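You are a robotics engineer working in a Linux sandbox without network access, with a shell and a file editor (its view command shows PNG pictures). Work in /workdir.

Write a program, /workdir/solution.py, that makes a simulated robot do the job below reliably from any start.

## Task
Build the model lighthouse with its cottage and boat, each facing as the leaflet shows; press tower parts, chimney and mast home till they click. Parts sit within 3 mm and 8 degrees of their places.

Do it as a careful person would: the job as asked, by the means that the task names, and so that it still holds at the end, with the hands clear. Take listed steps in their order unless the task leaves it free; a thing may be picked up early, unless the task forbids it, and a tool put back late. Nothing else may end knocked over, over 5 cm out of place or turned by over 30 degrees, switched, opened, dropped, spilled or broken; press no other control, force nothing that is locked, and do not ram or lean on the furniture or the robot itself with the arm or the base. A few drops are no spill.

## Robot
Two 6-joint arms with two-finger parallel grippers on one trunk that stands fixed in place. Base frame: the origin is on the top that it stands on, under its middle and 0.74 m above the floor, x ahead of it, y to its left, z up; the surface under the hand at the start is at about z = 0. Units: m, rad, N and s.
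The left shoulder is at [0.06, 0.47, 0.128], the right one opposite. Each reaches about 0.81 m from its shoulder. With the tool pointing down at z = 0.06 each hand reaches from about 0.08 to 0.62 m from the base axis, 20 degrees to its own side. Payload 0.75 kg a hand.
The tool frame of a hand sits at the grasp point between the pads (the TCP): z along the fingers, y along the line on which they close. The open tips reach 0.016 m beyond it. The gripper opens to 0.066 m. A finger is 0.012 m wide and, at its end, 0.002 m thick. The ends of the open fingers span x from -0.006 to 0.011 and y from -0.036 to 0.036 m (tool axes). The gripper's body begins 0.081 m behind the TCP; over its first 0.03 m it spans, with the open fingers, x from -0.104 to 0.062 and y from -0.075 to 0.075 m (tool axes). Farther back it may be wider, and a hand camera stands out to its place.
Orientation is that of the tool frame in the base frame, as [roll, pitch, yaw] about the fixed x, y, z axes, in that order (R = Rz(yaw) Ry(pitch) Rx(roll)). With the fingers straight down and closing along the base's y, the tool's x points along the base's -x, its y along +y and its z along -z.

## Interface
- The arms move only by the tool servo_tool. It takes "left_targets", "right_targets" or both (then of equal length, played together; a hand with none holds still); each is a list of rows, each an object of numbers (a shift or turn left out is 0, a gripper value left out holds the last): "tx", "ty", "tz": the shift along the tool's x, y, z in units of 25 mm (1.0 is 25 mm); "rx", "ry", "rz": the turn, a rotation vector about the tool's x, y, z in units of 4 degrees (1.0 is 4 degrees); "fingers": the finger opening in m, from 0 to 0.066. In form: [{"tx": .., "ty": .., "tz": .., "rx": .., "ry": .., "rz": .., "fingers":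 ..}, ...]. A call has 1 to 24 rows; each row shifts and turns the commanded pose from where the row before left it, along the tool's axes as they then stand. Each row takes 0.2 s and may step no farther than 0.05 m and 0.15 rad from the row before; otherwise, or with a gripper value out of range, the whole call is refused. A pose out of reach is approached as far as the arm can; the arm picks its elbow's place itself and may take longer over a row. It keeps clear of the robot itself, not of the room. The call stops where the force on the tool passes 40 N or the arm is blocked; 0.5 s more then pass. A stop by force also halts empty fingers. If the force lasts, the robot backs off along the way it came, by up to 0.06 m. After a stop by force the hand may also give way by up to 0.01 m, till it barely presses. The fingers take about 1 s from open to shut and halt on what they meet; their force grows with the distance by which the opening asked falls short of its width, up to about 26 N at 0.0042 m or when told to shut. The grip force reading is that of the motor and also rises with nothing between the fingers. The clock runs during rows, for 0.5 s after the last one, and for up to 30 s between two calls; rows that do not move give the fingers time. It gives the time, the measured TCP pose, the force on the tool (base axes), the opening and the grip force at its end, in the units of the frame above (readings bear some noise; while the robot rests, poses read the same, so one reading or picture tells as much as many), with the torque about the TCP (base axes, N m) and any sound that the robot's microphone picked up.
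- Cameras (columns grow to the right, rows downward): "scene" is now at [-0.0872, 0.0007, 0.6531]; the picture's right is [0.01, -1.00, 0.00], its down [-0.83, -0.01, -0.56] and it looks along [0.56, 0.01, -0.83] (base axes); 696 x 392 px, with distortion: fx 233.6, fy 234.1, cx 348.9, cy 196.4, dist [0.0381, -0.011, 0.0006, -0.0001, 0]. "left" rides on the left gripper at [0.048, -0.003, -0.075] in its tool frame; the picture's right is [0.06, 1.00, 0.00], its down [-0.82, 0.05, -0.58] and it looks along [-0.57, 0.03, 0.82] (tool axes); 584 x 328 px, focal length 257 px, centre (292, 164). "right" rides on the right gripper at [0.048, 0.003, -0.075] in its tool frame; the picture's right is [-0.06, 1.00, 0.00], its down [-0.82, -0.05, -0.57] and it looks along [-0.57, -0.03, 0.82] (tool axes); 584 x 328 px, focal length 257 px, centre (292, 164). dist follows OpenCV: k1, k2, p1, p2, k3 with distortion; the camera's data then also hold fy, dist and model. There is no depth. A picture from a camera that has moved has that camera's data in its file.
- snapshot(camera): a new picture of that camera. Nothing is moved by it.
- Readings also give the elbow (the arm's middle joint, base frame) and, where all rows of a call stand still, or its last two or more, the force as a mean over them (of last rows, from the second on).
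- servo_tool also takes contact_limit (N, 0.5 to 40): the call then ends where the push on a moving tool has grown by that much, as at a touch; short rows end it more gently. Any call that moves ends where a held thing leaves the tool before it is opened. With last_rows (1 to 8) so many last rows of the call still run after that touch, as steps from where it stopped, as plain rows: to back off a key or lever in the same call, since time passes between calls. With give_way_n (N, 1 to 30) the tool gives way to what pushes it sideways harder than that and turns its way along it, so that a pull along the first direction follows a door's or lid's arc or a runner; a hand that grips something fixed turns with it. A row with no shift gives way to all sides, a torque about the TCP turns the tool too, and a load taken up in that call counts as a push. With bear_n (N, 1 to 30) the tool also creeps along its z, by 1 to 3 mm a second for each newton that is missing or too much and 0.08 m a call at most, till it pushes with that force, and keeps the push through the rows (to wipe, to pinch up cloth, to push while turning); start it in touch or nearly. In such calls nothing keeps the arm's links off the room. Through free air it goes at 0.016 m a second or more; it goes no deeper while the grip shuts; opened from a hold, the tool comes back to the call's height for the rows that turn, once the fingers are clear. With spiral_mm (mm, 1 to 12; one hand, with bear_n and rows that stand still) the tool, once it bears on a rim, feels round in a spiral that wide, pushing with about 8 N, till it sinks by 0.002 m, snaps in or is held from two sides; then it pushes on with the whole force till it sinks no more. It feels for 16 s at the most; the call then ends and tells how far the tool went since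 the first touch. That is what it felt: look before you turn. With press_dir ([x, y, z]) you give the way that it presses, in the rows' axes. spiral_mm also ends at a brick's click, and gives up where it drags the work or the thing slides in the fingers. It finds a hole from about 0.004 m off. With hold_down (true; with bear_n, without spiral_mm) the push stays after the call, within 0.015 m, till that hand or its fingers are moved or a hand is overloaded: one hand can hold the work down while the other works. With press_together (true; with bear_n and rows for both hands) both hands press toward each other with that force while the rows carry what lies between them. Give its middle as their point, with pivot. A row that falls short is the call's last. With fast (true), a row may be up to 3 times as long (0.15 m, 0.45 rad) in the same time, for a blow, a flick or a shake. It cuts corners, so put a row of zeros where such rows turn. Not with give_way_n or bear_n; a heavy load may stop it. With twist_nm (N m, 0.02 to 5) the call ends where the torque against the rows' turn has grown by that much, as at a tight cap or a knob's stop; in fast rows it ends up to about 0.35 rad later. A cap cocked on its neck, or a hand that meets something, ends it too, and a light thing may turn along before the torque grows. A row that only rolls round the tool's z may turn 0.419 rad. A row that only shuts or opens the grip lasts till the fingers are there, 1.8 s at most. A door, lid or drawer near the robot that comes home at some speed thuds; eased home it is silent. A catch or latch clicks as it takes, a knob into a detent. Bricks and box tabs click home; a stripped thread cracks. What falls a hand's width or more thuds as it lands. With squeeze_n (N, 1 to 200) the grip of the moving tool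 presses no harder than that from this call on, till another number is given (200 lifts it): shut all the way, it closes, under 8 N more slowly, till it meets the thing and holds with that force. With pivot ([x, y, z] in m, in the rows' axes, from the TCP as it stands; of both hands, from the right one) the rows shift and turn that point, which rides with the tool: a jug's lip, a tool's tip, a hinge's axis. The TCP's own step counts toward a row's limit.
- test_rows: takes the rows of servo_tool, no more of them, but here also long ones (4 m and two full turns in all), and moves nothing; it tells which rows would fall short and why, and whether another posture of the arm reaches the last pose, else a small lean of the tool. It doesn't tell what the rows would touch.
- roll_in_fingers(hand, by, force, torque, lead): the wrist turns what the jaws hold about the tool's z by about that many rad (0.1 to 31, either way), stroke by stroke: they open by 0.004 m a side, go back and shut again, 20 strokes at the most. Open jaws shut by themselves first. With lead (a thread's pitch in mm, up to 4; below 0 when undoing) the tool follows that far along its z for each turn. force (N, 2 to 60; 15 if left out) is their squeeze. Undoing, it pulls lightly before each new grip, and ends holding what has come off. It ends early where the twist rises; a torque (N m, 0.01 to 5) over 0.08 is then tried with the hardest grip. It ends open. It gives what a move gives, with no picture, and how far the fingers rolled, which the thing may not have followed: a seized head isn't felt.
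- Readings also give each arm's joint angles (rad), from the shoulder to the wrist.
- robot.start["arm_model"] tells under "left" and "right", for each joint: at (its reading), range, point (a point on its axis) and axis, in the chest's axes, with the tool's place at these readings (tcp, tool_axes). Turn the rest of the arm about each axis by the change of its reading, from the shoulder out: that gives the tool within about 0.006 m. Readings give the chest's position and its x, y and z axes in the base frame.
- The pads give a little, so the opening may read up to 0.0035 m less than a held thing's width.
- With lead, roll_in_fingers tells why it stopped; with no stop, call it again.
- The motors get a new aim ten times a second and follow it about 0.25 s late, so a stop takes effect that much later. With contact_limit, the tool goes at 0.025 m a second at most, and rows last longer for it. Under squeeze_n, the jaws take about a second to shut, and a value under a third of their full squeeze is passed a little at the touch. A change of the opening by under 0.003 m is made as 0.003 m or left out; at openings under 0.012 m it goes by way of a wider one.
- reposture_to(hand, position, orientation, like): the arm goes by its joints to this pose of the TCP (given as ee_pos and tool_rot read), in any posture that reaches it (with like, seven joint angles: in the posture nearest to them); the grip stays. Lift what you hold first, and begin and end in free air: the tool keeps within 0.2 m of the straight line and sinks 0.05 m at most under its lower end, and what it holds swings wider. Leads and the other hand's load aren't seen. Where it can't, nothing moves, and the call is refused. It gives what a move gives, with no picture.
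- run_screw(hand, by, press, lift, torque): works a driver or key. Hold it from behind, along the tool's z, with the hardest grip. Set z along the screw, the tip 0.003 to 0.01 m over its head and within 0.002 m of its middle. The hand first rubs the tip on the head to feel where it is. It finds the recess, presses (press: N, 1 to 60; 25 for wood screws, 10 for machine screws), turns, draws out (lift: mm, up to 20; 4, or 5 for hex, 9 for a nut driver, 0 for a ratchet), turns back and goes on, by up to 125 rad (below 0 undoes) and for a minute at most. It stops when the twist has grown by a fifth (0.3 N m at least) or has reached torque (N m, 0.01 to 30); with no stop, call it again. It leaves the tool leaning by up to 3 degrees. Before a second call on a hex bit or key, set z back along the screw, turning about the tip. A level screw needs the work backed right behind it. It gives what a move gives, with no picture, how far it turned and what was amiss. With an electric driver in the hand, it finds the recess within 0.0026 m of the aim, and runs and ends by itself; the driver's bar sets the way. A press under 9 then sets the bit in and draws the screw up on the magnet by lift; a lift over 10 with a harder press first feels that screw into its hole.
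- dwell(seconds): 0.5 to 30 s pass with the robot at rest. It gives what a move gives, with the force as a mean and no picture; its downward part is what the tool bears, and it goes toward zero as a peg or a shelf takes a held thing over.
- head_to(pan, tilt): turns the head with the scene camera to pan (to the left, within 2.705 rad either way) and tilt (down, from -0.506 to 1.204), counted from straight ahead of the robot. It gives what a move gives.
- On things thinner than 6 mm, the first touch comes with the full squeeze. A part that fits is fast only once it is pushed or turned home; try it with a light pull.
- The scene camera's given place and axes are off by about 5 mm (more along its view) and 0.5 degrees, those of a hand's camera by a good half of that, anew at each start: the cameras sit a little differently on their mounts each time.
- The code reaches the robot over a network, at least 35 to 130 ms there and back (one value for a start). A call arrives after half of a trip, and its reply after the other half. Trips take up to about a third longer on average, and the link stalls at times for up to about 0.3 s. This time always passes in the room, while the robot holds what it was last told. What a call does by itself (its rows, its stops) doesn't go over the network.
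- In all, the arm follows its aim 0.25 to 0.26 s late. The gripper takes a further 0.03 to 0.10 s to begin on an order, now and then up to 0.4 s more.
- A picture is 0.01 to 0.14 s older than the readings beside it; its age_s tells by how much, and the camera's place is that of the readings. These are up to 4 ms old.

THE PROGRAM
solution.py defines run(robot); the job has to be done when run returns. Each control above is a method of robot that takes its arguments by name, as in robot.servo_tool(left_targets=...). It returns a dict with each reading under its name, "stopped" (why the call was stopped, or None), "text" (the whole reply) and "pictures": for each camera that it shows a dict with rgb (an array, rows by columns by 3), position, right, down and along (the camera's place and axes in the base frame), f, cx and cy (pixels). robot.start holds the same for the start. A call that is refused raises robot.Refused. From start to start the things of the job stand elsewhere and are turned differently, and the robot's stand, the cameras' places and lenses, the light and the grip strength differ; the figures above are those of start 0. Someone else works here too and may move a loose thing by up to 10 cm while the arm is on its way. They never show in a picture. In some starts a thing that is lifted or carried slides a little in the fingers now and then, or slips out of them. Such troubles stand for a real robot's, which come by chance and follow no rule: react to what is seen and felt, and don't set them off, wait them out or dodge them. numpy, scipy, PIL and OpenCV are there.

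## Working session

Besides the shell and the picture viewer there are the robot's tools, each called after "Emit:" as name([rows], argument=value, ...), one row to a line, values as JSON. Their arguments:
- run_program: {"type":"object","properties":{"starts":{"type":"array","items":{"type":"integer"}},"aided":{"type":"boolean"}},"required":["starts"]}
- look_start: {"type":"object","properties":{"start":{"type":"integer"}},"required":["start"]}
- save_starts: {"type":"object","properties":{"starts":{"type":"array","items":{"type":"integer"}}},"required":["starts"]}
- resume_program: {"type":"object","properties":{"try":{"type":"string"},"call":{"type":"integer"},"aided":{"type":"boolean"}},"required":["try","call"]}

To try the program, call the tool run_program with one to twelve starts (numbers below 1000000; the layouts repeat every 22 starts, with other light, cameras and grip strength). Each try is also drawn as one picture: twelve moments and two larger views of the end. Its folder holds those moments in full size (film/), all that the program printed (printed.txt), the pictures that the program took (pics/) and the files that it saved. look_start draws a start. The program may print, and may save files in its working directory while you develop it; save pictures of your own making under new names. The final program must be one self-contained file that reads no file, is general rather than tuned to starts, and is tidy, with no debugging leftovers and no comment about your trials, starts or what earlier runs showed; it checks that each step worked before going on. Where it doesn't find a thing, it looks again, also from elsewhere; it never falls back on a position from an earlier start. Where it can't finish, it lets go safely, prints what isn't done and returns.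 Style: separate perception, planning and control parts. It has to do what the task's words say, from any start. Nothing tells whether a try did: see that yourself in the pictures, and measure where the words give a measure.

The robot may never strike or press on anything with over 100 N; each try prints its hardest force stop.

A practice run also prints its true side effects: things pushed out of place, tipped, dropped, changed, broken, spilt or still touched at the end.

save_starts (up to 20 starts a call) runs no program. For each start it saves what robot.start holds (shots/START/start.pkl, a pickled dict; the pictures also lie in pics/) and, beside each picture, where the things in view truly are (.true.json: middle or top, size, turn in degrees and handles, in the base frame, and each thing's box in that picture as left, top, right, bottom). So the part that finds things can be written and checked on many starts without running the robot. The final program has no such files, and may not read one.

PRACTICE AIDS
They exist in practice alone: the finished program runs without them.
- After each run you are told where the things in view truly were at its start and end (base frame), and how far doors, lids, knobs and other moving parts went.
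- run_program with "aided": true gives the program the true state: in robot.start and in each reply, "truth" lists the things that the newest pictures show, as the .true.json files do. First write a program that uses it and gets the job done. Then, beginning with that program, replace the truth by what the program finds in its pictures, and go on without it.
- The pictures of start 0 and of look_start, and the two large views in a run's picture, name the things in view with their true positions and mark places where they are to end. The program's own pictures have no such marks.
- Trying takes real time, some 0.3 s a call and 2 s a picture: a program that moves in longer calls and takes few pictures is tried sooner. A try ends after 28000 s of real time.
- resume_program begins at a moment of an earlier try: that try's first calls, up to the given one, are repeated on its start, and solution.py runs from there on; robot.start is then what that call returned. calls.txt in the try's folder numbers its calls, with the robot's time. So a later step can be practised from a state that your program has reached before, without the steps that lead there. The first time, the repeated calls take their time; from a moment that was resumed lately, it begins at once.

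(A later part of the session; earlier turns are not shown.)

```bash
cd /workdir && cat src/64_holds.py
```

```text
# ======================================================================================
# Planning: grasps and regrasps
# ======================================================================================

STIFFNESS = np.array([50, 370, 330, 40, 145, 40])   # of the joints, in N m / rad
PAD = np.array([2.5, 0, 16]) * MM                   # the middle of the fingers' ends in the tool frame
TIP_CORNERS = PAD + np.array([(-6, 0, 0), (6, 0, 0)]) * MM
CARRYING_LEAN, PRESSING_LEAN = 62 * DEG, 92 * DEG   # so far the fingers may lean from straight down
BLIND_LEAN = -25 * DEG                              # at this lean the camera looks along a held piece and misses its tilt
ASKEW = 32 * DEG                                    # so far the fingers may tilt with a piece that stands crooked
REGRASP, GRAZE = 4, 20                              # the costs of one more move, and of nearly touching something


@dataclass(eq=False)
class Hold:
    """A way to grip a piece."""
    tool: np.ndarray        # in the piece's frame
    contact: np.ndarray     # likewise, midway between the pads
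    width: float
    exact: bool             # the piece stays as it is when the fingers close
    cost: float
    early: float = 0        # the piece is let go so high over its seat, and slides down its peg by itself


def level_from_above(upward, lean=CARRYING_LEAN, roll=8 * DEG):
    """Whether a tool points down enough and closes about level; upward is the vertical in the tool's frame."""
    return (upward[..., 2] < -np.cos(lean)) & (np.abs(upward[..., 1]) < np.sin(roll))


def standing(pose):
    return abs(pose[2, 2]) > np.cos(ASKEW)


def hold_at(contact, rotation, bite, resting):
    """The tool's pose with a contact so far behind the fingertips, raised to keep them off the ground in all resting poses."""
    tool = frame(contact - rotation @ (PAD - UP * bite), rotation)
    for rest in resting:
        if level_from_above(rest[2, :3] @ rotation):
            tool = shifted(tool, rest[2, :3] * max(2.2 * MM - apply(rest @ tool, TIP_CORNERS)[:, 2].min(), 0))
    return tool


def edge_hold(azimuth, width, low, early, lean):
    """A hold on an upright edge or peg that runs through the pads from near their lower corners."""
    rotation = leaning(azimuth, lean)
    tool = frame(low - rotation @ (PAD + (TIP_CORNERS[1] - PAD) * np.sin(lean)), rotation)
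    tool = shifted(tool, UP * (low[2] - apply(tool, TIP_CORNERS)[:, 2].min()))
    return Hold(tool, low + 5 * MM * UP, width, True, 7 if early else 4, early)


@lru_cache
def exact_holds(kind):
    resting = [pose for rest in rests(kind) for pose in (spun(kind, rest) if abs(rest[2, 2]) < 0.97 else [rest])]
    holds = [Hold(hold_at(np.array(contact) * MM, rotation, bite * MM, resting), np.array(contact) * MM, width * MM, True, 0)
             for azimuth, width, contact, bite in kind.grips for rotation in leaning(azimuth * DEG, np.arange(-180, 180, 5) * DEG)]
    return holds + [edge_hold(azimuth * DEG, width * MM, np.array(low) * MM, early * MM, lean * DEG)
                    for azimuth, width, low, early in kind.edge_grips for lean in np.arange(-60, 61, 2.5)]


@lru_cache
def top_holds(kind):
    """Ways to press a piece with the lower corners of the fingertips on its top, in line with its axis."""
    width, contact = kind.top[0] * MM, UP * kind.top[1] * MM
    return [Hold(frame(contact - rotation @ TIP_CORNERS[int(lean > 0)], rotation), contact, width, True, 0)
            for azimuth, *_ in kind.grips for lean in np.r_[-60:-9:5, 10:61:5] for rotation in [leaning(azimuth * DEG, lean * DEG)]]


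def pinches(kind, pose):
    """Rough holds from all round, in the middle and at the near end, good enough to shift a piece on the ground."""
    pose, middle = spun(kind, pose)[0], np.array(kind.grips[0][2]) * MM
    rest, hull = shifted(pose, -UP * apply(pose, kind.mesh.hull)[:, 2].min()), kind.mesh.hull - middle
    holds = []
    for azimuth in np.arange(0, 360, 360 if kind.round and abs(pose[2, 2]) > 0.97 else 10) * DEG:
        ahead, across = turn(2, azimuth).T[:2] @ pose[:3, :3]
        width, near = 2 * np.abs(hull @ across).max(), (hull @ ahead).min() + 0.015
        for shift in ([0, near] if near < -0.005 else [0]) if width < WIDE_OPEN - 0.006 else []:
            contact = middle + shift * ahead
            holds += [Hold(hold_at(contact, rotation, 3 * MM, [rest]), contact, width, False, 1.5 - 60 * shift)
                      for rotation in pose[:3, :3].T @ leaning(azimuth, np.array([0, 20, 35, 42, 47, 50, 53, 56]) * DEG)]
    return holds


def opening_for(width, fitting=False):
    return min(width + (np.clip(0.4 * width, 0.005, 0.009) if fitting else 0.016), WIDE_OPEN)


def approach(kind, tool, fitting):
    """The shifts from a tool's pose at a piece to the station just over it, and to the one clear of it."""
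    back = -tool[..., :3, 2]
    sideways = back[..., 2:] < np.cos(CARRYING_LEAN + 0.5 * DEG)
    over = np.where(sideways, 0.03 * back, UP * ((kind.rise + 14) if fitting else 20) * MM)
    return over, over + np.where(sideways | fitting, 0.04 * back, 0.025 * back + 0.03 * UP)


def yielding(side, joints, force):
    """How far the joints give under a force that the fingertips exert."""
    matrix = jacobian(side, joints)
    torque = np.cross(forward(side, joints)[..., :3, :3] @ (PAD / 2), force)
    return ((matrix[..., :3, :] * force[:, None]).sum(-2) + (matrix[..., 3:, :] * torque[..., None]).sum(-2)) / STIFFNESS


def spun(kind, pose):
    """The poses of a piece that differ from this one only by its symmetry, as far as they suit a level grip."""
    if not kind.round:
        return pose @ frame(rotation=turn(2, np.arange(kind.fold) * 2 * np.pi / kind.fold))
    angles = np.arange(0, 360, 10) * DEG if standing(pose) else np.arctan2(pose[2, 1], pose[2, 0]) + np.array([0, np.pi])
    poses = pose @ frame(rotation=turn(2, angles))
    if kind.reversible and pose[2, 2] < np.cos(ASKEW):
        return np.r_[poses, poses @ frame(2 * kind.mesh.middle, turn(1, np.pi))]
    return poses


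@dataclass
class Move:
    """One arm takes a piece from where it is and puts it elsewhere."""
    thing: Thing
    side: str
    hold: Hold
    source: np.ndarray      # the poses of the piece; a round one is turned about its axis to suit the hold
    target: np.ndarray
    final: bool             # the target is its seat


class Station:
    """A place where a piece is picked up or put down, fitted or only pressed, with the cost for each arm and hold."""

    def __init__(self, world, thing, holds, pose, fitting=False, pressing=False):
        self.world, self.thing, self.holds, self.checked = world, thing, holds, False
        self.fitting, self.pressing = fitting, pressing
        self.poses = spun(thing.kind, pose)
        held, exact = np.array([hold.tool for hold in holds]), np.array([hold.exact for hold in holds])
        as_it_lies = (self.poses[:, 2, :3] @ spun(thing.kind, thing.placed())[0, 2, :3] > 0.99) & (not fitting)
        level = level_from_above(self.poses[:, 2, :3] @ held[:, :3, :3], PRESSING_LEAN if pressing else CARRYING_LEAN,
                                 ASKEW if standing(pose) else 8 * DEG)
        self.hold, self.spin = np.nonzero(level & (exact[:, None] | as_it_lies))
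        early = fitting * np.array([hold.early for hold in holds])
        self.tools = shifted(self.poses[self.spin] @ held[self.hold], np.outer(early[self.hold], UP))
        self.shifts = [0 * UP, *approach(thing.kind, self.tools, fitting)]
        self.joints = {side: np.array([world.tools[side].joints_for(shifted(self.tools, shift)) for shift in self.shifts])
                       for side in SIDES}
        self.costs = {side: self.posture_costs(side) + np.array([hold.cost for hold in holds])[self.hold] for side in SIDES}

    def posture_costs(self, side):
        joints = self.joints[side]
        lean = np.arctan2(-self.tools[:, 2, 0], -self.tools[:, 2, 2])
        cost = strain(joints).max(0) + np.where(np.ptp(joints, axis=0).max(1) < 0.9, 0, np.inf)
        if self.pressing:
            cost += (lean / (50 * DEG)) ** 2 + 2 * (lean > CARRYING_LEAN)
        else:
            cost += ((lean - 22 * DEG) / ((30 if self.fitting else 50) * DEG)) ** 2
            cost += 5 * self.fitting * np.exp(-((lean - BLIND_LEAN) / (15 * DEG)) ** 2)
        if (self.fitting or self.pressing) and self.thing.kind.clicks:
            cost += (norm(yielding(side, joints[0], -20 * UP)) / 0.045) ** 2
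        return np.where(np.isfinite(cost), cost, np.inf)

    def check(self):
        """Adds the cost of coming close to other things. The balls are a little too large; brushing a thing is the last resort."""
        room, widths = Room(self.world, without=[self.thing]), np.array([hold.width for hold in self.holds])[self.hold].round(3)
        for side in SIDES:
            for width in np.unique(widths[np.isfinite(self.costs[side])]):
                some = np.flatnonzero(np.isfinite(self.costs[side]) & (widths == width))
                joints = self.joints[side][:, some]
                hand = np.vstack([hand_balls(opening_for(width, self.fitting)), hand_balls(width)[len(HAND_BALLS):]])
                balls = arm_balls(self.world.tools[side], np.r_[joints, (joints[1:] + joints[:-1]) / 2], hand)
                gaps, radii = room.gaps(balls).min(0), balls[0, ..., 3]
                wanted = 3 * MM + 0.35 * radii
                near = shortfall(gaps, wanted, wanted)
                lifted = carried(shifted(self.poses[self.spin[some]], self.shifts[2][some]), piece_balls(self.thing.kind))
                load = FAR if self.pressing else room.gaps(lifted).min(1)
                cost = (near + near ** 2 * radii / (5 * MM)).sum(1) + GRAZE * (gaps.min(1) < 0) + shortfall(load, 0.015, 0.015)
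                least = (gaps + 0.12 * radii).min(1)
                self.costs[side][some] += np.where((least > -2 * MM) & (load > 0), cost + 2 * GRAZE * (least < 0), np.inf)
        self.checked = True

    def table(self):
        """The least cost for each arm and hold."""
        table = np.full((2, len(self.holds)), np.inf)
        for row, side in zip(table, SIDES):
            np.minimum.at(row, self.hold, self.costs[side])
        return table.ravel()

    def pose_for(self, side, hold):
        return self.poses[self.spin[np.where(self.hold == hold, self.costs[side], np.inf).argmin()]]


def free_spots(world, thing, shared=False, count=12):
    """Level places, spread over the reach of either arm or of both, where a piece can be put with room around it."""
    places, radius = ground_grid(0.005 if shared else 0.01), thing.kind.mesh.radius
    reaches = np.sort([norm((places - SHOULDER[side])[:, :2]) for side in SIDES], 0)
    places = places[world.ground.firm(places, radius + 0.04) & (reaches[0] > 0.33) & (places[:, 0] > 0.22)
                    & (np.abs(places[:, 1]) < 0.5) & (reaches[1] < 0.73 if shared else reaches[0] < 0.66)]
    places[:, 2] = world.floor(places)
    room = Room(world, without=[thing])
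    ring = np.c_[turn(2, np.arange(12) * 30 * DEG)[:, 0] * (radius + (0.003 if shared else 0.008)), np.full(12, MM)]
    disc = np.vstack([ring * (share, share, 1, 1) for share in (1, 0.7, 0.4, 0.15)])
    even = room.gaps(carried(frame(places + 0.008 * UP), disc)).min(1) > 0.006
    even &= np.ptp(world.floor((places[:, None] + ring[:, :3]).reshape(-1, 3)).reshape(len(places), -1), axis=1) == 0
    places = places[even & (places[:, 2] < ((ROCK_TOP if shared else TRAY_FLOOR) + 1) * MM)]
    space = room.gaps(carried(frame(places + 0.03 * UP), ring * (1.5, 1.5, 1, 0))).mean(1)
    spots, apart = [], np.full(len(places), 0.15)
    while len(spots) < count and len(places) and apart.max() > 0.015:
        spots.append(places[(apart * space ** 2).argmax()])
        apart = np.minimum(apart, norm(places - spots[-1]))
    return spots


def spare_stations(world, thing, holds, resting, suitable=lambda spot: True):
    spots = free_spots(world, thing) + free_spots(world, thing, True, 16)
    return [Station(world, thing, holds, shifted(pose, spot)) for spot in filter(suitable, spots)
            for rest in resting for pose in orientations(thing.kind, rest, 30)]


def first_move(source, ways, goals, penalties=0):
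    """The cost and the first move of the cheapest chain from the source, maybe by way of other stations, to one of the goals."""
    stations = [source, *ways, *goals]
    tables = np.array([station.table() for station in stations]) + penalties
    while True:
        to_go = np.where(np.arange(len(stations)) > len(ways), 0, np.inf)
        for _ in range(4):
            to_go = np.minimum(to_go, REGRASP + (tables + (tables + to_go[:, None]).min(0)).min(1))
        if np.isinf(to_go[0]):
            return np.inf, None
        holds, chain, onward = [], [0], (tables + to_go[:, None]).min(0)
        while to_go[chain[-1]]:
            holds.append((tables[chain[-1]] + onward).argmin())
            chain.append((tables[:, holds[-1]] + to_go).argmin())
        unchecked = [index for index in chain if not stations[index].checked]
        if not unchecked:
            side, hold = divmod(holds[0], len(source.holds))
            side, target = SIDES[side], stations[chain[1]]
            return to_go[0], Move(source.thing, side, source.holds[hold], source.pose_for(side, hold),
                                  target.pose_for(side, hold), target.fitting)
        for index in unchecked:
            stations[index].check()
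            tables[index] = stations[index].table() + penalties


def shunned(holds, failed):
    """Extra costs for the holds that are like those of moves that have failed."""
    axes = np.array([hold.tool[:3, 2] for hold in holds])
    costs = np.zeros((len(SIDES), len(holds)))
    for move in failed:
        costs[SIDES.index(move.side)] += 1.5 * (axes @ move.hold.tool[:3, 2] > 0.99)
    return costs.ravel()


def stable_rests(kind):
    """The resting poses in which a piece can be left; the beacon stands upright only in its holder."""
    return rests(kind)[1:2] if kind.stand == "holder" else [
        rest for rest in rests(kind) if (np.abs(np.abs(rest[2, :3]).max() - 1) < 0.01 and not (kind.lathed and rest[2, 2] < -0.9))]


def move_to_seat(world, thing, failed):
    """The cost of bringing a piece to its seat, and the next move: straight there, or to another place if no one hold does well.

    A piece whose facing matters but isn't clear is first stood up in the open, so that it can be seen.
    """
    kind, pose, holds = thing.kind, thing.placed(), exact_holds(thing.kind)

    def goals():
        if kind.facings > 1 and not (thing.faced and thing.upright()) and not world.on_peg(thing):
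            return spare_stations(world, thing, holds, rests(kind)[:1], lambda spot: norm(spot - thing.middle()) > 0.06)
        return [Station(world, thing, holds, world.seat(kind), True)]

    cost, move = first_move(Station(world, thing, holds, pose), [], goals(), shunned(holds, failed))
    if cost < 2 * REGRASP + 3 or world.on_peg(thing):
        return cost, move
    holds, resting = holds + pinches(kind, pose), stable_rests(kind)
    ways = spare_stations(world, thing, holds, resting[:1] if thing.upright() else resting)
    return first_move(Station(world, thing, holds, pose), ways, goals(), shunned(holds, failed))


def move_aside(world, thing, places, distance):
    """A move that takes a piece so far away from some places, or None."""
    holds = exact_holds(thing.kind)
    goals = spare_stations(world, thing, holds, [nearest_rest(thing.kind, thing.placed())], lambda spot: norm(spot - places).min() > distance)
    return first_move(Station(world, thing, holds, thing.placed()), [], goals)[1]


def plan_move(world, thing, failed=()):
    """The next move for a piece, or one that takes a loose piece out of its way."""
    (cost, move), ends = move_to_seat(world, thing, failed), np.array([thing.middle(), world.seat(thing.kind)[:3, 3]])
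    for other in dict.fromkeys(world.near(ends[0], 0.18) + world.near(ends[1], 0.1)):
        if cost > GRAZE + 2 * REGRASP and other is not thing and other.kind.on and other.parent is None:
            other.lost = True
            helps = move_to_seat(world, thing, failed)[0] + 0.75 * GRAZE < cost
            other.lost = False
            aside = move_aside(world, other, ends, 0.2) if helps else None
            if aside is not None:
                return aside
    if move is None:
        raise Trouble(f"no arm can bring the {thing.name} to its place")
    return move


def plan_press(world, thing, holds, failed=()):
    """The best of these holds on a piece that is on its peg, or None."""
    station = Station(world, thing, holds, thing.placed(), pressing=True)
    station.check()
    costs = station.table() + shunned(holds, failed)
    if costs.min() > 3 * GRAZE:
        return None
    side, hold = divmod(costs.argmin(), len(holds))
    pose = station.pose_for(SIDES[side], hold)
    return Move(thing, SIDES[side], holds[hold], pose, pose, True)


def plan_onward(world, move, seat, failed=()):
    """The rest of a move, with the piece just as the fingers now have it: to its seat if wanted and possible, else to the ground.

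    A piece that has turned too far in the fingers is put down tilted; it turns back as it lands.
    """
    thing, side, kind = move.thing, move.side, move.thing.kind
    hold, best_rest = replace(move.hold, tool=inverse(thing.pose), exact=True), stable_rests(kind)[:1]

    def on_ground(resting, *tilts):
        turns = Rotation.from_rotvec(np.outer(tilts, hold.tool[:3, 1]), degrees=True)
        return spare_stations(world, thing, [hold], [lying(kind, down) for rest in resting for down in turns.apply(-rest[2, :3])],
                              lambda spot: all(norm(spot - move.target[:3, 3]) > 0.04 for move in failed))

    for way in [None] * seat + [(best_rest, 0), (best_rest, 15, -15), (best_rest, 28, -28), (rests(kind), 0),
                                ([thing.placed()], 0, 30, -30)]:
        stations = [Station(world, thing, [hold], world.seat(kind), True)] if way is None else on_ground(*way)
        for station in stations:
            station.check()
        best = min(stations, key=lambda station: station.costs[side].min(initial=np.inf), default=None)
        if best and np.isfinite(best.costs[side].min(initial=np.inf)):
            return Move(thing, side, hold, move.source, best.pose_for(side, 0), best.fitting)
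    raise Trouble(f"there is no place to put the {thing.name} down")
```

```bash
cd /workdir && awk '/== 1376 pick/,/== 1591/' runs/056_start185/log.txt | cut -c1-200 | grep -v creep
```

```text
== 1376 pick chimney left exact w13 lean -35 at [0.593 0.118 0.018] q [0.55 0.79 1.2  0.26 0.56 2.72]
    1378 travel e[-3.6 -2.9 3.6] lag 1 -16 -3 -2 5 2 F 9 -2 6 op 66.1 
    1379 grip e[-4.4 2.3 2.6] lag -1 -18 -2 0 -2 -1 F 8 -1 5 op 28.1 
    1382 travel e[-0.2 -0.8 1.5] lag 2 -5 -13 2 -4 5 F -8 5 2 op 28.1 
  look 1383 l islan 0.58 ft 0.88 cotta 0.80 roof 0.76 chimn 0.96 
  look 1386 l islan 0.55 ft 0.85 cotta 0.92 chimn 0.91 
  look 1390 l islan 0.57 ft 0.83 cotta 0.95 chimn 0.93 
  look 1395 l islan 0.62 ft 0.76 chimn 0.94 
    1399 grip e[-2.0 -4.4 0.9] lag -9 -7 0 0 5 -6 F 10 -5 7 op 11.9 
  look 1405 l  
== 1405 fit chimney left exact w13 lean 55 at [0.542 0.036 0.104] q [ 0.61  0.65  1.32  1.01  0.5  -1.28]
    1408 travel e[-0.5 0.4 -4.2] lag 2 -33 -8 1 0 1 F 9 -4 -4 op 11.9  rel[-13.7 30.2 42.0] tilt 0.2
  look 1409 l roof 0.71 wwr 0.74 
  look 1414 l roof 0.69 
  look 1418 l roof 0.74 wrr 0.86 
    1419 lower0 e[-1.7 -0.2 -6.6] lag 2 -11 2 7 -6 -5 F -5 3 2 op 11.9  rel[-0.6 -1.4 10.6] tilt 0.4
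    1420 lower0 e[0.3 1.5 -5.6] lag 2 -7 -1 13 -1 -12 F -4 3 3 op 11.9  rel[-0.4 0.2 4.9] tilt 1.0
  look 1421 l  
    1422 press3 e[0.4 -0.2 -1.4] lag -1 1 0 -2 7 -6 F -6 4 6 op 11.9  rel[-0.3 -0.1 3.3] tilt 1.2
    1423 press6 e[0.1 -0.1 -0.1] lag -1 7 5 -9 6 -2 F -3 0 8 op 11.9  rel[-0.2 -0.2 3.2] tilt 1.2
    1424 press9 e[-0.0 0.0 -0.1] lag 0 12 13 -12 3 -2 F -7 4 11 op 11.9  rel[-0.3 -0.2 3.1] tilt 1.2
    1425 press12 e[-0.0 -0.0 -0.1] lag 0 18 17 -19 15 0 F 3 -1 15 op 11.9  rel[-0.3 -0.2 3.0] tilt 1.2
    1426 press15 e[0.0 0.1 -0.1] lag -1 24 20 -19 0 -5 F -5 5 18 op 11.9  rel[-0.3 -0.0 2.8] tilt 1.3
    1427 press18 e[-0.1 0.1 -0.0] lag -1 29 26 -21 18 -8 F 1 -2 19 op 11.9  rel[-0.4 0.1 2.8] tilt 1.5
    1428 press21 e[0.0 0.1 -0.1] lag 0 34 29 -31 0 -3 F -2 4 23 op 11.9  rel[-0.4 0.2 2.7] tilt 1.4
    1429 press24 e[-0.1 0.0 -0.0] lag 0 39 35 -33 18 -3 F 2 -3 24 op 11.9  rel[-0.5 0.2 2.7] tilt 1.5
    1430 press27 e[-0.1 0.0 -0.0] lag -1 46 37 -38 2 -3 F 1 2 29 op 11.9  rel[-0.6 0.2 2.7] tilt 1.5
    1431 press30 e[0.0 0.0 -0.0] lag -1 51 40 -43 24 -2 F 11 -8 29 op 11.9  rel[-0.5 0.2 2.7] tilt 1.5
  pressed [-0.546  0.209  2.705]
    1432 cmd e[0.3 -0.1 1.1] lag 1 -18 -6 -10 0 13 F 9 -6 2 op 11.9  rel[-0.2 0.0 3.8] tilt 1.3
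    1433 grip e[1.5 0.7 1.4] lag 2 -18 -8 -12 4 17 F 1 -1 -0 op 17.7 
== 1438 inspect chimney
    1439 grip e[-1.8 -1.1 -3.4] lag -4 -36 0 6 0 -13 F 0 -2 -0 op 66.1 
    1441 travel e[-1.6 1.5 -1.6] lag 2 -6 -16 -1 1 1 F -9 7 -1 op 66.1 
  look 1442 l islan 0.83 roof 0.73 cotta 0.75 wrr 0.85 foot 0.84 wwr 0.92 
    1444 travel e[-5.0 1.6 2.0] lag 0 -18 -4 -4 -4 3 F 6 0 -0 op 66.1 
    1446 travel e[-0.8 1.4 -0.1] lag 0 -5 -16 9 -1 -7 F -16 -10 -1 op 66.1 
  look 1447 r islan 0.88 roof 0.81 chimn 0.75 cotta 0.79 ft 0.93 wrr 0.94 
  examined True [0.7 -0.5 1.5 | -0.5 -0.9 -0.1]
== 1447 press again chimney
== 1447 pick chimney left top w8 lean 36 at [0.545 0.027 0.123] q [ 0.7   0.74  0.93  0.21  0.86 -0.38]
    1449 travel e[-4.1 -3.5 2.3] lag 1 -17 -5 0 2 6 F 9 -0 6 op 66.1 
    1450 grip e[-5.0 1.8 2.0] lag 0 -18 -4 -4 -4 4 F 9 -0 6 op 24.4 
    1452 travel e[-0.6 -2.1 0.1] lag 0 -11 -6 7 -6 -7 F -0 0 2 op 24.4 
  look 1453 l islan 0.90 chimn 0.78 
  look 1456 l islan 0.92 chimn 0.75 
  look 1460 l islan 0.87 roof 0.77 wwr 0.93 chimn 0.83 
  look 1465 l islan 0.82 roof 0.76 chimn 0.85 
    1466 grip e[-0.7 -1.2 -4.7] lag 0 -32 -13 1 4 1 F 19 -16 2 op 9.0  rel[-0.8 -1.4 6.9]
    1467 lower0 e[-0.5 0.4 -0.8] lag 0 -3 -12 -1 0 3 F -13 10 -0 op 9.0  rel[-1.3 -0.9 6.1]
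    1468 lower0 e[1.1 -0.1 -0.2] lag 0 -6 -4 -2 -4 3 F -15 12 -0 op 9.0  rel[-0.2 -1.0 5.9]
    1469 lower3 e[1.1 -0.3 -0.3] lag 0 0 0 0 0 2 F -13 11 2 op 9.0  rel[0.9 -1.3 5.6]
    1470 press3 e[0.4 -0.2 0.1] lag 0 1 1 -4 2 1 F 0 -0 9 op 9.0  rel[1.4 -1.5 5.7]
    1471 press6 e[0.5 0.3 -0.7] lag 0 6 9 -3 2 3 F -11 10 7 op 9.0  rel[1.9 -1.1 5.0]
    1472 press9 e[0.1 -0.1 -0.1] lag 0 14 13 -2 7 0 F -5 4 10 op 9.0  rel[2.0 -1.2 4.9]
    1473 press12 e[-1.8 0.2 -0.5] lag 0 17 22 -5 7 3 F 2 -2 16 op 9.0  rel[0.1 -0.9 4.3]
    1474 press15 e[5.1 0.8 -0.2] lag 4 25 17 -9 16 4 F 10 -7 21 op 9.0  rel[5.4 -0.3 4.1]
    1475 press15 e[-1.3 -0.4 -0.3] lag 6 25 16 -9 23 4 F 5 -5 20 op 9.0  rel[4.0 -0.6 3.8]
    1476 press15 e[-2.5 -0.6 0.1] lag 5 24 21 -8 17 5 F -1 3 19 op 9.0  rel[1.5 -1.1 3.9]
    1477 press18 e[-1.0 0.5 0.1] lag 6 31 25 -11 32 10 F 10 -8 23 op 9.3  rel[0.5 -0.6 4.0]
    1478 press21 e[-0.2 0.3 -2.8] lag 5 36 20 -9 21 7 F 7 -4 24 op 9.0  rel[0.3 -0.2 1.2]
    1479 press21 e[-0.3 -0.3 -0.1] lag 4 35 19 -7 17 6 F 6 -4 24 op 9.0  rel[0.0 -0.5 1.1]
    1480 press21 e[-0.4 -0.4 0.1] lag 4 35 19 -7 13 6 F -4 4 20 op 9.0  rel[-0.4 -0.9 1.2]
    1481 press21 e[0.1 -0.3 0.0] lag 3 34 20 -8 9 8 F 3 -0 22 op 9.0  rel[-0.3 -1.2 1.2]
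    1482 press24 e[-1.7 -0.7 -0.2] lag 0 44 18 -9 30 6 F 6 -5 27 op 8.7  rel[-2.0 -1.9 1.0]
    1483 press24 e[-0.4 -0.0 -0.2] lag -1 39 21 -12 18 9 F -4 2 21 op 8.7  rel[-2.4 -1.9 0.8]
    1484 press24 e[0.0 -0.1 0.1] lag -4 41 21 -9 10 6 F 5 -2 26 op 8.7  rel[-2.4 -1.9 0.8]
    1485 press24 e[1.5 0.2 0.3] lag -4 39 23 -8 6 7 F 5 -3 28 op 8.7  rel[-0.8 -1.8 1.1]
    1486 press27 e[3.9 1.2 -0.4] lag -2 45 22 -9 3 7 F -3 5 26 op 9.0  rel[3.2 -0.6 0.7]
    1487 press27 e[1.3 0.2 0.4] lag 0 45 24 -5 11 6 F -2 3 25 op 9.0  rel[4.6 -0.4 1.1]
    1488 press27 e[0.9 0.5 -0.3] lag 4 46 22 -4 24 5 F -4 6 24 op 9.0  rel[5.6 0.1 0.8]
    1489 press27 e[-2.5 -0.9 0.0] lag 5 46 26 -6 23 5 F -4 4 24 op 9.0  rel[3.0 -0.8 0.8]
    1490 press30 e[-5.8 -1.1 -0.2] lag 1 54 30 -12 28 9 F -0 -2 30 op 9.0  rel[-2.9 -1.8 0.6]
    1491 press30 e[0.6 -0.0 0.1] lag 0 53 25 -13 24 12 F 13 -11 35 op 8.7  rel[-2.3 -1.8 0.7]
  pressed [-2.335 -1.786  0.68 ]
    1492 lift e[3.0 -2.4 10.3] lag 0 -40 6 3 -17 -2 F 3 -3 -3 op 9.0  rel[0.7 -4.5 10.9]
    1493 grip e[3.0 -3.1 10.5] lag 0 -40 5 -3 -15 2 F 10 -9 -0 op 12.8  rel[1.2 -5.4 11.1]
== 1498 inspect chimney
    1499 grip e[-3.0 0.4 -6.8] lag -3 -38 -1 3 -7 -2 F 12 -10 1 op 65.8 
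    1501 travel e[-1.1 0.3 -5.3] lag -3 -35 -6 7 9 -6 F 16 -11 -1 op 65.8 
  look 1502 l islan 0.69 roof 0.77 cotta 0.81 wrr 0.82 foot 0.78 
    1504 travel e[-4.8 1.1 2.9] lag -2 -12 -10 -2 7 1 F 5 -1 0 op 65.8 
    1506 travel e[-0.1 0.5 -0.1] lag 2 -4 -19 5 0 1 F -18 -10 -2 op 66.1 
  look 1507 r islan 0.88 roof 0.80 chimn 0.81 cotta 0.79 ft 0.95 wrr 0.93 
  examined True [1.0 -0.6 1.3 | -0.4 -0.8 0.0]
  sits chimney True [1.0 -0.6 1.3 | -0.4 -0.8 0.0]
  accept [1.0 -0.6 1.3 | -0.4 -0.8 0.0] owed 1
== 1507 press again chimney
== 1507 pick chimney left exact w13 lean 35 at [0.543 0.032 0.108] q [ 0.69  0.74  0.98  0.23  0.83 -0.4 ]
    1509 travel e[-3.4 -2.8 2.8] lag 0 -19 -2 -1 2 8 F 8 0 4 op 66.1 
    1510 grip e[-5.5 2.4 2.5] lag 1 -11 -11 -4 4 3 F 3 -0 1 op 28.7 
    1512 travel e[0.1 -1.5 2.2] lag 1 -5 -12 4 0 0 F -4 4 1 op 28.7 
  look 1513 l islan 0.87 wwr 0.92 chimn 0.68 
  look 1516 l islan 0.88 roof 0.69 wwr 0.85 chimn 0.74 
  look 1520 l islan 0.83 roof 0.75 chimn 0.80 
  look 1525 l islan 0.81 roof 0.84 chimn 0.84 
    1527 grip e[-0.2 -0.2 -2.7] lag 2 -9 -6 2 1 -2 F 3 -1 4 op 0.0 
TROUBLE 1527 the fingers don't get hold of the chimney
== 1527 back off
    1528 cmd e[-0.4 0.2 -0.3] lag 0 -19 -5 -2 -2 3 F 0 -1 0 op 0.0 
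    1529 grip e[-1.3 0.4 -1.1] lag 0 -20 -5 -2 -8 2 F -2 0 -1 op 29.0 
  accept [0.7 -0.3 1.0 | -0.0 0.0 -0.0] owed 1
== 1534 press again chimney
== 1534 pick chimney left exact w13 lean -35 at [0.541 0.035 0.105] q [0.69 0.73 1.01 0.23 0.82 2.74]
    1535 grip e[-1.8 -0.4 -6.8] lag -4 -42 3 6 -4 -2 F 16 -14 0 op 29.0 
    1538 travel e[-2.9 -0.2 -1.3] lag 1 -7 -13 2 -3 -1 F -14 11 -4 op 29.0 
  look 1539 l islan 0.81 roof 0.79 wwr 0.79 chimn 0.68 
  look 1542 l islan 0.83 roof 0.84 wwr 0.80 chimn 0.62 
  look 1546 l islan 0.83 roof 0.81 chimn 0.70 
  look 1551 l islan 0.81 roof 0.79 chimn 0.65 
    1558 grip e[2.2 0.3 -0.3] lag 1 -35 -7 3 1 0 F 8 -7 0 op 11.6 
    1559 press3 e[-0.1 -1.1 -0.7] lag -1 1 -1 -5 7 0 F -2 1 10 op 11.3  rel[2.3 -0.5 0.2] tilt 0.3
    1560 press6 e[-0.5 -0.3 -0.2] lag -3 8 1 -6 12 0 F -7 6 9 op 11.3  rel[1.8 -0.7 -0.0] tilt 0.2
    1561 press6 e[-0.5 0.1 0.0] lag -4 10 -2 -6 16 0 F -3 1 10 op 11.3  rel[1.3 -0.6 -0.0] tilt 0.1
    1562 press6 e[-0.1 0.2 0.0] lag -5 9 -3 -7 16 -2 F -6 5 9 op 11.3  rel[1.2 -0.4 -0.0] tilt 0.3
    1563 press6 e[-0.1 0.3 -0.0] lag -6 8 -2 -8 12 0 F -3 1 8 op 11.3  rel[1.0 -0.1 -0.0] tilt 0.3
    1564 press9 e[0.1 0.0 -0.0] lag -9 13 3 -4 12 -6 F -10 6 10 op 11.3  rel[1.2 -0.0 -0.1] tilt 0.2
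    1565 press9 e[-0.0 -0.0 0.0] lag -9 13 3 -5 10 -3 F -10 7 10 op 11.3  rel[1.1 -0.1 -0.0] tilt 0.2
    1566 press9 e[0.1 0.0 -0.0] lag -10 13 4 -5 8 -2 F -4 1 12 op 11.3  rel[1.2 -0.1 -0.0] tilt 0.2
    1567 press9 e[-0.1 0.0 -0.0] lag -12 13 6 -3 4 -4 F -7 4 9 op 11.3  rel[1.1 -0.0 -0.1] tilt 0.3
    1568 press12 e[0.1 -0.0 -0.1] lag -12 19 8 -9 18 0 F -6 3 14 op 11.3  rel[1.2 -0.1 -0.1] tilt 0.1
    1569 press12 e[0.0 0.0 0.0] lag -13 19 8 -10 17 0 F -4 2 13 op 11.3  rel[1.2 -0.1 -0.1] tilt 0.1
    1570 press12 e[0.0 0.0 0.0] lag -14 19 8 -10 16 0 F -6 3 13 op 11.3  rel[1.2 -0.1 -0.1] tilt 0.1
    1571 press12 e[0.0 0.0 0.0] lag -15 19 8 -10 15 0 F -6 3 13 op 11.3  rel[1.2 -0.1 -0.1] tilt 0.1
    1572 press15 e[0.3 -0.1 -0.0] lag -17 24 12 -6 -1 -6 F -13 9 17 op 11.3  rel[1.6 -0.1 -0.1] tilt 0.2
    1573 press18 e[-0.1 -0.1 -0.1] lag -18 30 16 -8 21 -6 F 1 -4 20 op 11.3  rel[1.5 -0.2 -0.2] tilt 0.2
    1574 press21 e[0.7 -0.5 0.0] lag -18 34 19 -15 8 1 F 4 -4 25 op 11.3  rel[2.3 -0.8 -0.2] tilt 0.3
    1575 press21 e[0.1 -0.1 0.0] lag -19 34 21 -18 10 -1 F -10 6 20 op 11.3  rel[2.3 -0.9 -0.2] tilt 0.1
    1576 press21 e[-0.2 -0.1 -0.1] lag -20 35 20 -19 15 -2 F -8 4 21 op 11.3  rel[2.1 -1.0 -0.3] tilt 0.1
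    1577 press21 e[0.0 0.0 -0.0] lag -22 35 20 -17 19 -3 F -0 -2 23 op 11.3  rel[2.2 -1.0 -0.3] tilt 0.2
    1578 press24 e[-0.9 0.7 -0.1] lag -23 41 23 -21 38 0 F 7 -10 24 op 11.3  rel[1.3 -0.2 -0.4] tilt 0.2
    1579 press24 e[-0.1 0.3 -0.0] lag -23 41 23 -22 37 0 F 5 -8 23 op 11.3  rel[1.1 0.1 -0.4] tilt 0.2
    1580 press24 e[-0.1 0.2 0.0] lag -24 41 22 -25 34 3 F 6 -8 23 op 11.3  rel[1.0 0.2 -0.4] tilt 0.2
    1581 press24 e[0.0 0.5 -0.0] lag -25 40 23 -19 30 -5 F -2 -2 22 op 11.3  rel[1.0 0.8 -0.4] tilt 0.4
    1582 press27 e[-0.0 0.1 0.1] lag -25 45 28 -21 6 -4 F -2 -2 26 op 11.3  rel[1.0 0.9 -0.3] tilt 0.5
    1583 press27 e[1.0 0.0 0.1] lag -26 45 28 -15 7 -4 F -9 4 25 op 11.3  rel[2.0 1.0 -0.2] tilt 0.5
    1584 press30 e[-0.3 -0.2 -0.2] lag -27 50 32 -17 27 -2 F 8 -10 33 op 11.3  rel[1.7 0.8 -0.4] tilt 0.5
  pressed [ 1.704  0.78  -0.434]
    1585 cmd e[-0.2 -0.3 0.7] lag -1 -19 -2 2 -3 -5 F -1 0 0 op 11.3  rel[1.5 0.5 0.3] tilt 0.5
    1586 grip e[0.5 -0.2 0.2] lag 0 -20 -4 4 1 -5 F 10 -7 2 op 17.1 
  accept [-0.0 -0.0 0.0 | 0.0 -0.0 0.0] owed 1
== 1591 examine boat [0.53  0.313 0.018]
```

```bash
cd /workdir && awk '/== 1032 pick/,/== 1087/' runs/056_start185/log.txt | cut -c1-200
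```

```text
== 1032 pick roof left exact w40 lean 20 at [0.43  0.352 0.024] q [ 0.15  0.3   1.96  0.43  0.88 -1.73]
    1033 grip e[-1.5 -0.9 -1.1] lag 1 -4 -8 1 1 -7 F -6 2 -1 op 56.0 
    1035 travel e[-1.4 0.5 1.4] lag -1 -3 -13 8 1 -1 F -10 1 -1 op 56.0 
  look 1036 l islan 0.74 ft 0.95 boat 0.70 roof 0.68 
    1037 creep e[4.0 1.1 4.2] lag 2 -5 2 8 -5 -5 F 3 0 4 op 56.0 
    1038 creep e[1.5 0.2 2.4] lag 2 0 -1 6 0 -4 F 2 0 4 op 56.0 
  look 1039 l islan 0.74 ft 0.98 boat 0.68 roof 0.71 
    1040 creep e[0.9 -0.7 1.0] lag 1 -2 0 5 -1 -2 F 2 2 4 op 56.0 
    1041 creep e[0.2 0.9 0.1] lag 3 0 -3 5 1 -3 F 2 1 4 op 56.0 
    1042 creep e[0.3 0.2 0.4] lag 6 -3 1 1 -6 4 F 1 0 4 op 56.0 
  look 1043 l islan 0.75 ft 0.98 boat 0.45 roof 0.59 
    1044 creep e[0.1 -1.0 -0.0] lag 3 -4 2 1 -4 2 F 2 1 5 op 56.0 
    1045 creep e[-0.9 -0.8 -0.1] lag 1 -3 0 3 -4 1 F 2 -1 5 op 56.0 
    1046 creep e[-0.7 -1.0 0.5] lag 0 -1 0 4 -6 -1 F 2 0 4 op 56.0 
    1047 creep e[0.1 -0.4 0.2] lag -1 -1 0 6 -2 -3 F 2 1 7 op 56.3 
  look 1048 l islan 0.74 ft 0.98 roof 0.63 
    1049 creep e[0.5 -0.3 2.8] lag 0 4 2 7 -7 -13 F 2 2 15 op 56.5 
    1050 creep e[0.5 -0.3 2.9] lag 0 8 2 5 -8 -17 F -6 3 16 op 56.5 
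TROUBLE 1051 something is in the way of the left hand
== 1051 back off
    1052 cmd e[-0.0 0.0 0.4] lag 0 -19 -4 2 -2 -4 F 8 -2 0 op 56.3 
    1053 grip e[-0.0 0.0 0.4] lag 0 -18 -5 1 -1 -4 F 9 -1 0 op 56.3 
    1054 creep e[-1.4 0.5 -3.5] lag -1 -30 -8 5 3 -6 F 3 -0 -6 op 56.0 
    1055 creep e[-1.8 -0.1 -1.0] lag -2 -26 -12 5 3 -11 F 0 -0 -8 op 56.0 
    1056 creep e[-0.6 -0.5 -0.9] lag -3 -27 -14 2 6 -2 F 0 1 -8 op 56.0 
    1057 creep e[-1.3 -0.5 -0.4] lag -4 -26 -16 2 4 2 F 1 -1 -7 op 56.0 
== 1058 examine roof [0.429 0.351 0.024]
    1059 grip e[-1.3 0.8 2.9] lag -4 -21 -12 1 0 4 F 5 -0 -4 op 66.1 
    1061 travel e[0.6 0.4 -0.1] lag 0 -3 -17 0 4 -1 F -5 2 1 op 66.1 
  look 1062 l islan 0.76 ft 0.95 
  recognised 0.61 True
  facings best 0 margin 3968
  examined True 
== 1062 pick roof left exact w40 lean 10 at [0.429 0.351 0.024] q [ 0.24  0.29  1.94  0.2   0.87 -1.49]
    1063 grip e[0.6 0.9 -0.2] lag 0 -4 -17 1 4 0 F -10 1 -2 op 56.0 
    1065 travel e[-1.5 1.5 0.9] lag 2 -24 -16 0 4 4 F 1 -0 -7 op 56.0 
  look 1066 l islan 0.80 ft 0.98 boat 0.70 roof 0.65 
    1067 creep e[3.2 0.5 6.7] lag 2 3 -6 3 3 -2 F 2 -0 4 op 56.0 
    1068 creep e[1.5 -1.3 4.2] lag -1 0 2 5 -7 -5 F 2 1 5 op 56.0 
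  look 1069 l islan 0.76 ft 0.94 boat 0.74 roof 0.71 
    1070 creep e[0.3 -1.2 -0.3] lag 0 -3 1 1 -6 0 F 2 -0 4 op 56.0 
    1071 creep e[-1.1 -0.4 0.3] lag 0 0 -2 0 -7 0 F 2 -1 4 op 56.0 
    1072 creep e[0.3 0.6 -1.3] lag 1 -4 -1 0 -4 0 F 1 -0 5 op 56.0 
  look 1073 l islan 0.68 ft 0.95 boat 0.58 roof 0.66 
    1074 creep e[1.1 -0.2 0.3] lag 1 -5 3 2 -7 -5 F 1 0 5 op 56.0 
    1075 creep e[0.3 0.4 0.1] lag 1 -6 4 5 -9 -7 F 2 0 5 op 56.0 
    1076 creep e[-0.5 -0.3 0.7] lag 1 -2 0 1 -7 2 F 2 -1 5 op 56.0 
    1077 creep e[0.3 0.1 1.0] lag 1 0 -1 1 -3 -1 F 1 1 6 op 56.0 
  look 1078 l ft 0.97 roof 0.64 
    1079 creep e[0.8 0.2 3.7] lag 1 8 0 4 -7 -4 F 1 1 16 op 56.5 
TROUBLE 1080 something is in the way of the left hand
== 1080 back off
    1081 cmd e[0.0 -0.1 0.4] lag 0 -18 -5 -1 -1 3 F 5 -2 -0 op 56.3 
    1082 grip e[0.0 -0.1 0.4] lag 0 -19 -5 -1 -2 5 F 5 -2 -0 op 56.3 
    1083 creep e[-2.1 -0.2 -2.9] lag 0 -28 -10 -3 1 3 F 3 0 -8 op 56.0 
    1084 creep e[-1.8 0.1 -1.4] lag 0 -25 -16 -5 4 8 F 0 0 -7 op 56.0 
    1085 creep e[-0.9 0.3 -0.8] lag 1 -26 -16 -6 3 13 F 0 -1 -7 op 56.0 
    1086 creep e[-0.7 0.8 -1.4] lag 3 -28 -17 -8 3 21 F -0 -0 -8 op 56.0 
== 1087 examine roof [0.429 0.351 0.023]
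```

```bash
cd /workdir && for r in runs/04[26]_start* runs/050_start* runs/056_start*; do n=$(basename $r); echo "$n: $(python3 dev/sm.py $n | grep -E '^ *[0-9]+ (chimney|mast) ' | grep -v DOWN | cut -c1-60 | sed 's/^ *[0-9]* //' | tr '\n' ';' | sed 's/  */ /g')"; done
```

```text
042_start68: 
042_start69: chimney L-45 > 46 x1 p18 snap;mast L30 > 30 x1 p9 snap;
042_start70: chimney R15 > 15 x1 p15 snap;mast L30 > 30 x1 p30 pop snap;mast R-10 top x1 p36 [T1568 stopped in row 1 (right ;mast R0 x0 p21 [-0.0 0.0 -0.0 | -0.0 0.0 0.0] owed 1;
042_start71: chimney L-45 > 45 x1 p6 snap;mast L25 > 25 x1 p21 snap;
042_start74: chimney L-30 > 60 x1 p27 snap pop;chimney R20 top x1 p9 snap;mast L25 > 25 x5 p30 ;mast L15 top x1 p18 snap;
042_start75: chimney L-35 > 55 x1 p9 snap;mast R30 > 30 x1 p27 holde@1376:.17 [T1408 stopped i;mast R40 top x1 p12 snap;
042_start79: chimney L-45 > 46 x2 p30 snap;mast R25 > 25 x2 p24 snap;
042_start80: chimney L-40 > 50 x2 p30 ;chimney L31 top x1 p18 snap;mast L30 > 31 x1 p30 ;mast L30 top x1 p18 snap;
042_start81: chimney L-45 > 45 x1 p12 snap;
042_start84: chimney L-45 > 46 x1 p9 snap;mast L20 > 21 x1 p18 snap;
042_start86: chimney L-35 > 56 x3 p9 snap;mast R55 > 55 x1 p6 islan@1449:.26 snap;
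042_start87: chimney L-45 > 45 x1 p9 snap;mast L25 > 25 x1 p12 snap;
046_start134: chimney L-39 > 55 x2 p24 ;chimney L30 top x1 p18 snap;mast L35 > 36 x1 p15 snap;
046_start136: chimney L-35 > 55 x1 p15 snap;mast L29 > 30 x2 p9 snap;
046_start138: chimney L-40 > 50 x2 p18 snap;mast L20 > 20 x1 p18 ;mast L25 top x1 p18 snap;
046_start139: chimney L-35 > 56 x2 p24 snap;mast L20 > 19 x1 p9 snap;
046_start141: chimney L-35 > 56 x2 p15 snap;mast R30 > 31 x1 p6 snap;
046_start142: chimney L-45 > 46 x1 p9 snap;mast L30 > 31 x1 p21 snap;
046_start143: chimney L-30 > 60 x1 p9 snap;mast L30 > 30 x1 p15 snap;
046_start144: chimney L-40 > 50 x1 p9 snap;mast L25 > 25 x1 p9 wheel@1209:.32 wheel@1213:.39 sn;
046_start147: chimney L-45 > 46 x1 p18 snap;mast L45 > 45 x1 p15 snap;
046_start148: chimney L-30 > 60 x1 p9 snap;mast L30 > 30 x1 p18 ;mast L30 top x1 p15 snap;
046_start149: chimney L-30 > 60 x2 p15 snap;mast L30 > 29 x1 p30 snap pop;mast R-9 top x1 p15 snap;
046_start151: chimney L25 > 25 x1 p6 snap;mast L30 > 31 x2 p9 snap;
050_start155: chimney L-35 > 56 x1 p30 ;chimney L25 top x1 p18 snap;mast L25 > 25 x1 p12 snap;
050_start158: chimney L-40 > 50 x1 p18 snap;mast L30 > 30 x2 p12 snap;
050_start159: chimney L-43 > 41 x1 p18 snap;mast L25 > 26 x1 p15 snap;
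050_start161: chimney L-40 > 51 x1 p12 snap;mast L20 > 20 x1 p12 snap;
050_start162: chimney L-30 > 60 x1 p9 snap;mast L25 > 25 x2 p12 snap;
050_start163: 
050_start165: chimney L-30 > 60 x1 p21 snap;mast L30 > 31 x1 p15 snap;
050_start167: chimney L-45 > 45 x2 p12 snap;mast R25 > 26 x1 p30 snap pop;mast R30 top x1 p18 chimn@1569:.34 snap;
050_start169: 
050_start172: chimney L-45 > 46 x1 p9 snap;mast L20 > 19 x1 p21 snap;
050_start174: chimney L-35 > 55 x2 p15 snap;mast R55 > 54 x1 p6 islan@1333:.15 snap;
050_start175: chimney L-45 > 46 x1 p12 snap;mast L25 > 25 x1 p15 snap;
056_start163: chimney L-35 > 55 x1 p9 snap;mast R30 > 30 x1 p18 snap;
056_start169: chimney L-45 > 45 x1 p18 snap;mast L45 > 45 x1 p12 snap;
056_start176: chimney L47 pinch [T1059 something is in the way of;chimney L-45 islan@1085:.03 [T1093 something is in ;chimney L42 pinch islan@1115:.06 islan@1119:.16 [T1;chimney L-45 islan@1148:.02 [T1158 something is in ;chimney L-35 > 55 x3 p6 snap;mast L40 > 40 x1 p12 snap;
056_start180: chimney L-40 > 51 x1 p12 snap;mast L30 > 31 x1 p3 boat@1743:.38 snap;
056_start184: chimney L-30 > 60 x1 p18 snap;mast L30 > 29 x1 p9 snap;
056_start185: chimney L-35 > 55 x1 p30 ;chimney L36 top x1 p30 ;chimney L35 [T1527 the fingers don't get hold of th;chimney L-35 x0 p30 [-0.0 -0.0 0.0 | 0.0 -0.0 0.0] o;mast R30 > 31 x3 p27 [T2086 stopped in row 2 (right ;mast R40 top x1 p12 snap;
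056_start189: chimney L-40 > 50 x2 p18 snap;mast R25 > 26 x1 p6 snap;
056_start191: chimney L-46 > 45 x1 p18 snap pop;chimney L41 top x1 p24 snap;mast L45 > 45 x1 p18 snap;
056_start193: chimney L-35 > 56 x1 p21 snap;mast L30 > 30 x1 p15 snap;
056_start194: chimney L-45 > 46 x1 p15 snap;mast L20 > 19 x1 p9 snap;
056_start196: chimney L-35 > 56 x1 p12 snap;mast R55 > 54 x1 p9 islan@1440:.22 snap;
056_start197: chimney L-42 > 46 x2 p18 snap;mast L25 > 25 x1 p12 snap;
```

```bash
cd /workdir && for n in 176 180 194; do echo == $n; python3 dev/sm.py 056_start$n | grep -E 'T[0-9]+ ' | cut -c1-150; done; ls runs/056_start185/v10[3-8]*
```

```text
== 176
  66 foot R20   islan@71:.09! [T71 the island isn't where it was]
  1037 chimney L47 pinch   [T1059 something is in the way of the left hand]
  1073 chimney L-45   islan@1085:.03 [T1093 something is in the way of the left hand]
  1108 chimney L42 pinch   islan@1115:.06 islan@1119:.16 [T1126 something is in the way of the left hand]
  1137 chimney L-45   islan@1148:.02 [T1158 something is in the way of the left hand]
== 180
  108 wrr R30 > 30 x0 p0  wrr@132:.24! [T143 the fingers no longer hold the wrr properly]
  950 roof L42 pinch   [T976 the fingers no longer hold the roof properly]
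  1009 roof L42 pinch   mast@1014:.13! [T1014 the mast isn't where it was]
  1032 roof L50   peg@1039:.06! [T1053 something is in the way of the left hand]
  1066 roof L50   peg@1071:.02! peg@1074:.04! [T1087 something is in the way of the left hand]
== 194
  645 wrr R-65 x0 p27  [T680 the right arm is held back] [0.0 0.0 0.0 | -0.0 0.0 0.0] owed 1
  717 glass R55 > 55 x1 p0  islan@730:.38 islan@735:.32 pop [T769 something is in the way of the right hand]
  769 back off   [T772 something is in the way of the right hand]
  821 wrr R-65 x0 p27  [T853 the right arm is held back] [-0.0 0.0 0.0 | 0.0 -0.0 -0.0] owed 1
  991 cottage L30   chimn@995:.39 chimn@998:.37 chimn@1002:.23! [T1002 the chimney isn't where it was]
runs/056_start185/v1032.jpg
runs/056_start185/v1036.jpg
runs/056_start185/v1039.jpg
runs/056_start185/v1043.jpg
runs/056_start185/v1048.jpg
runs/056_start185/v1062.jpg
runs/056_start185/v1066.jpg
runs/056_start185/v1069.jpg
runs/056_start185/v1073.jpg
runs/056_start185/v1078.jpg
```

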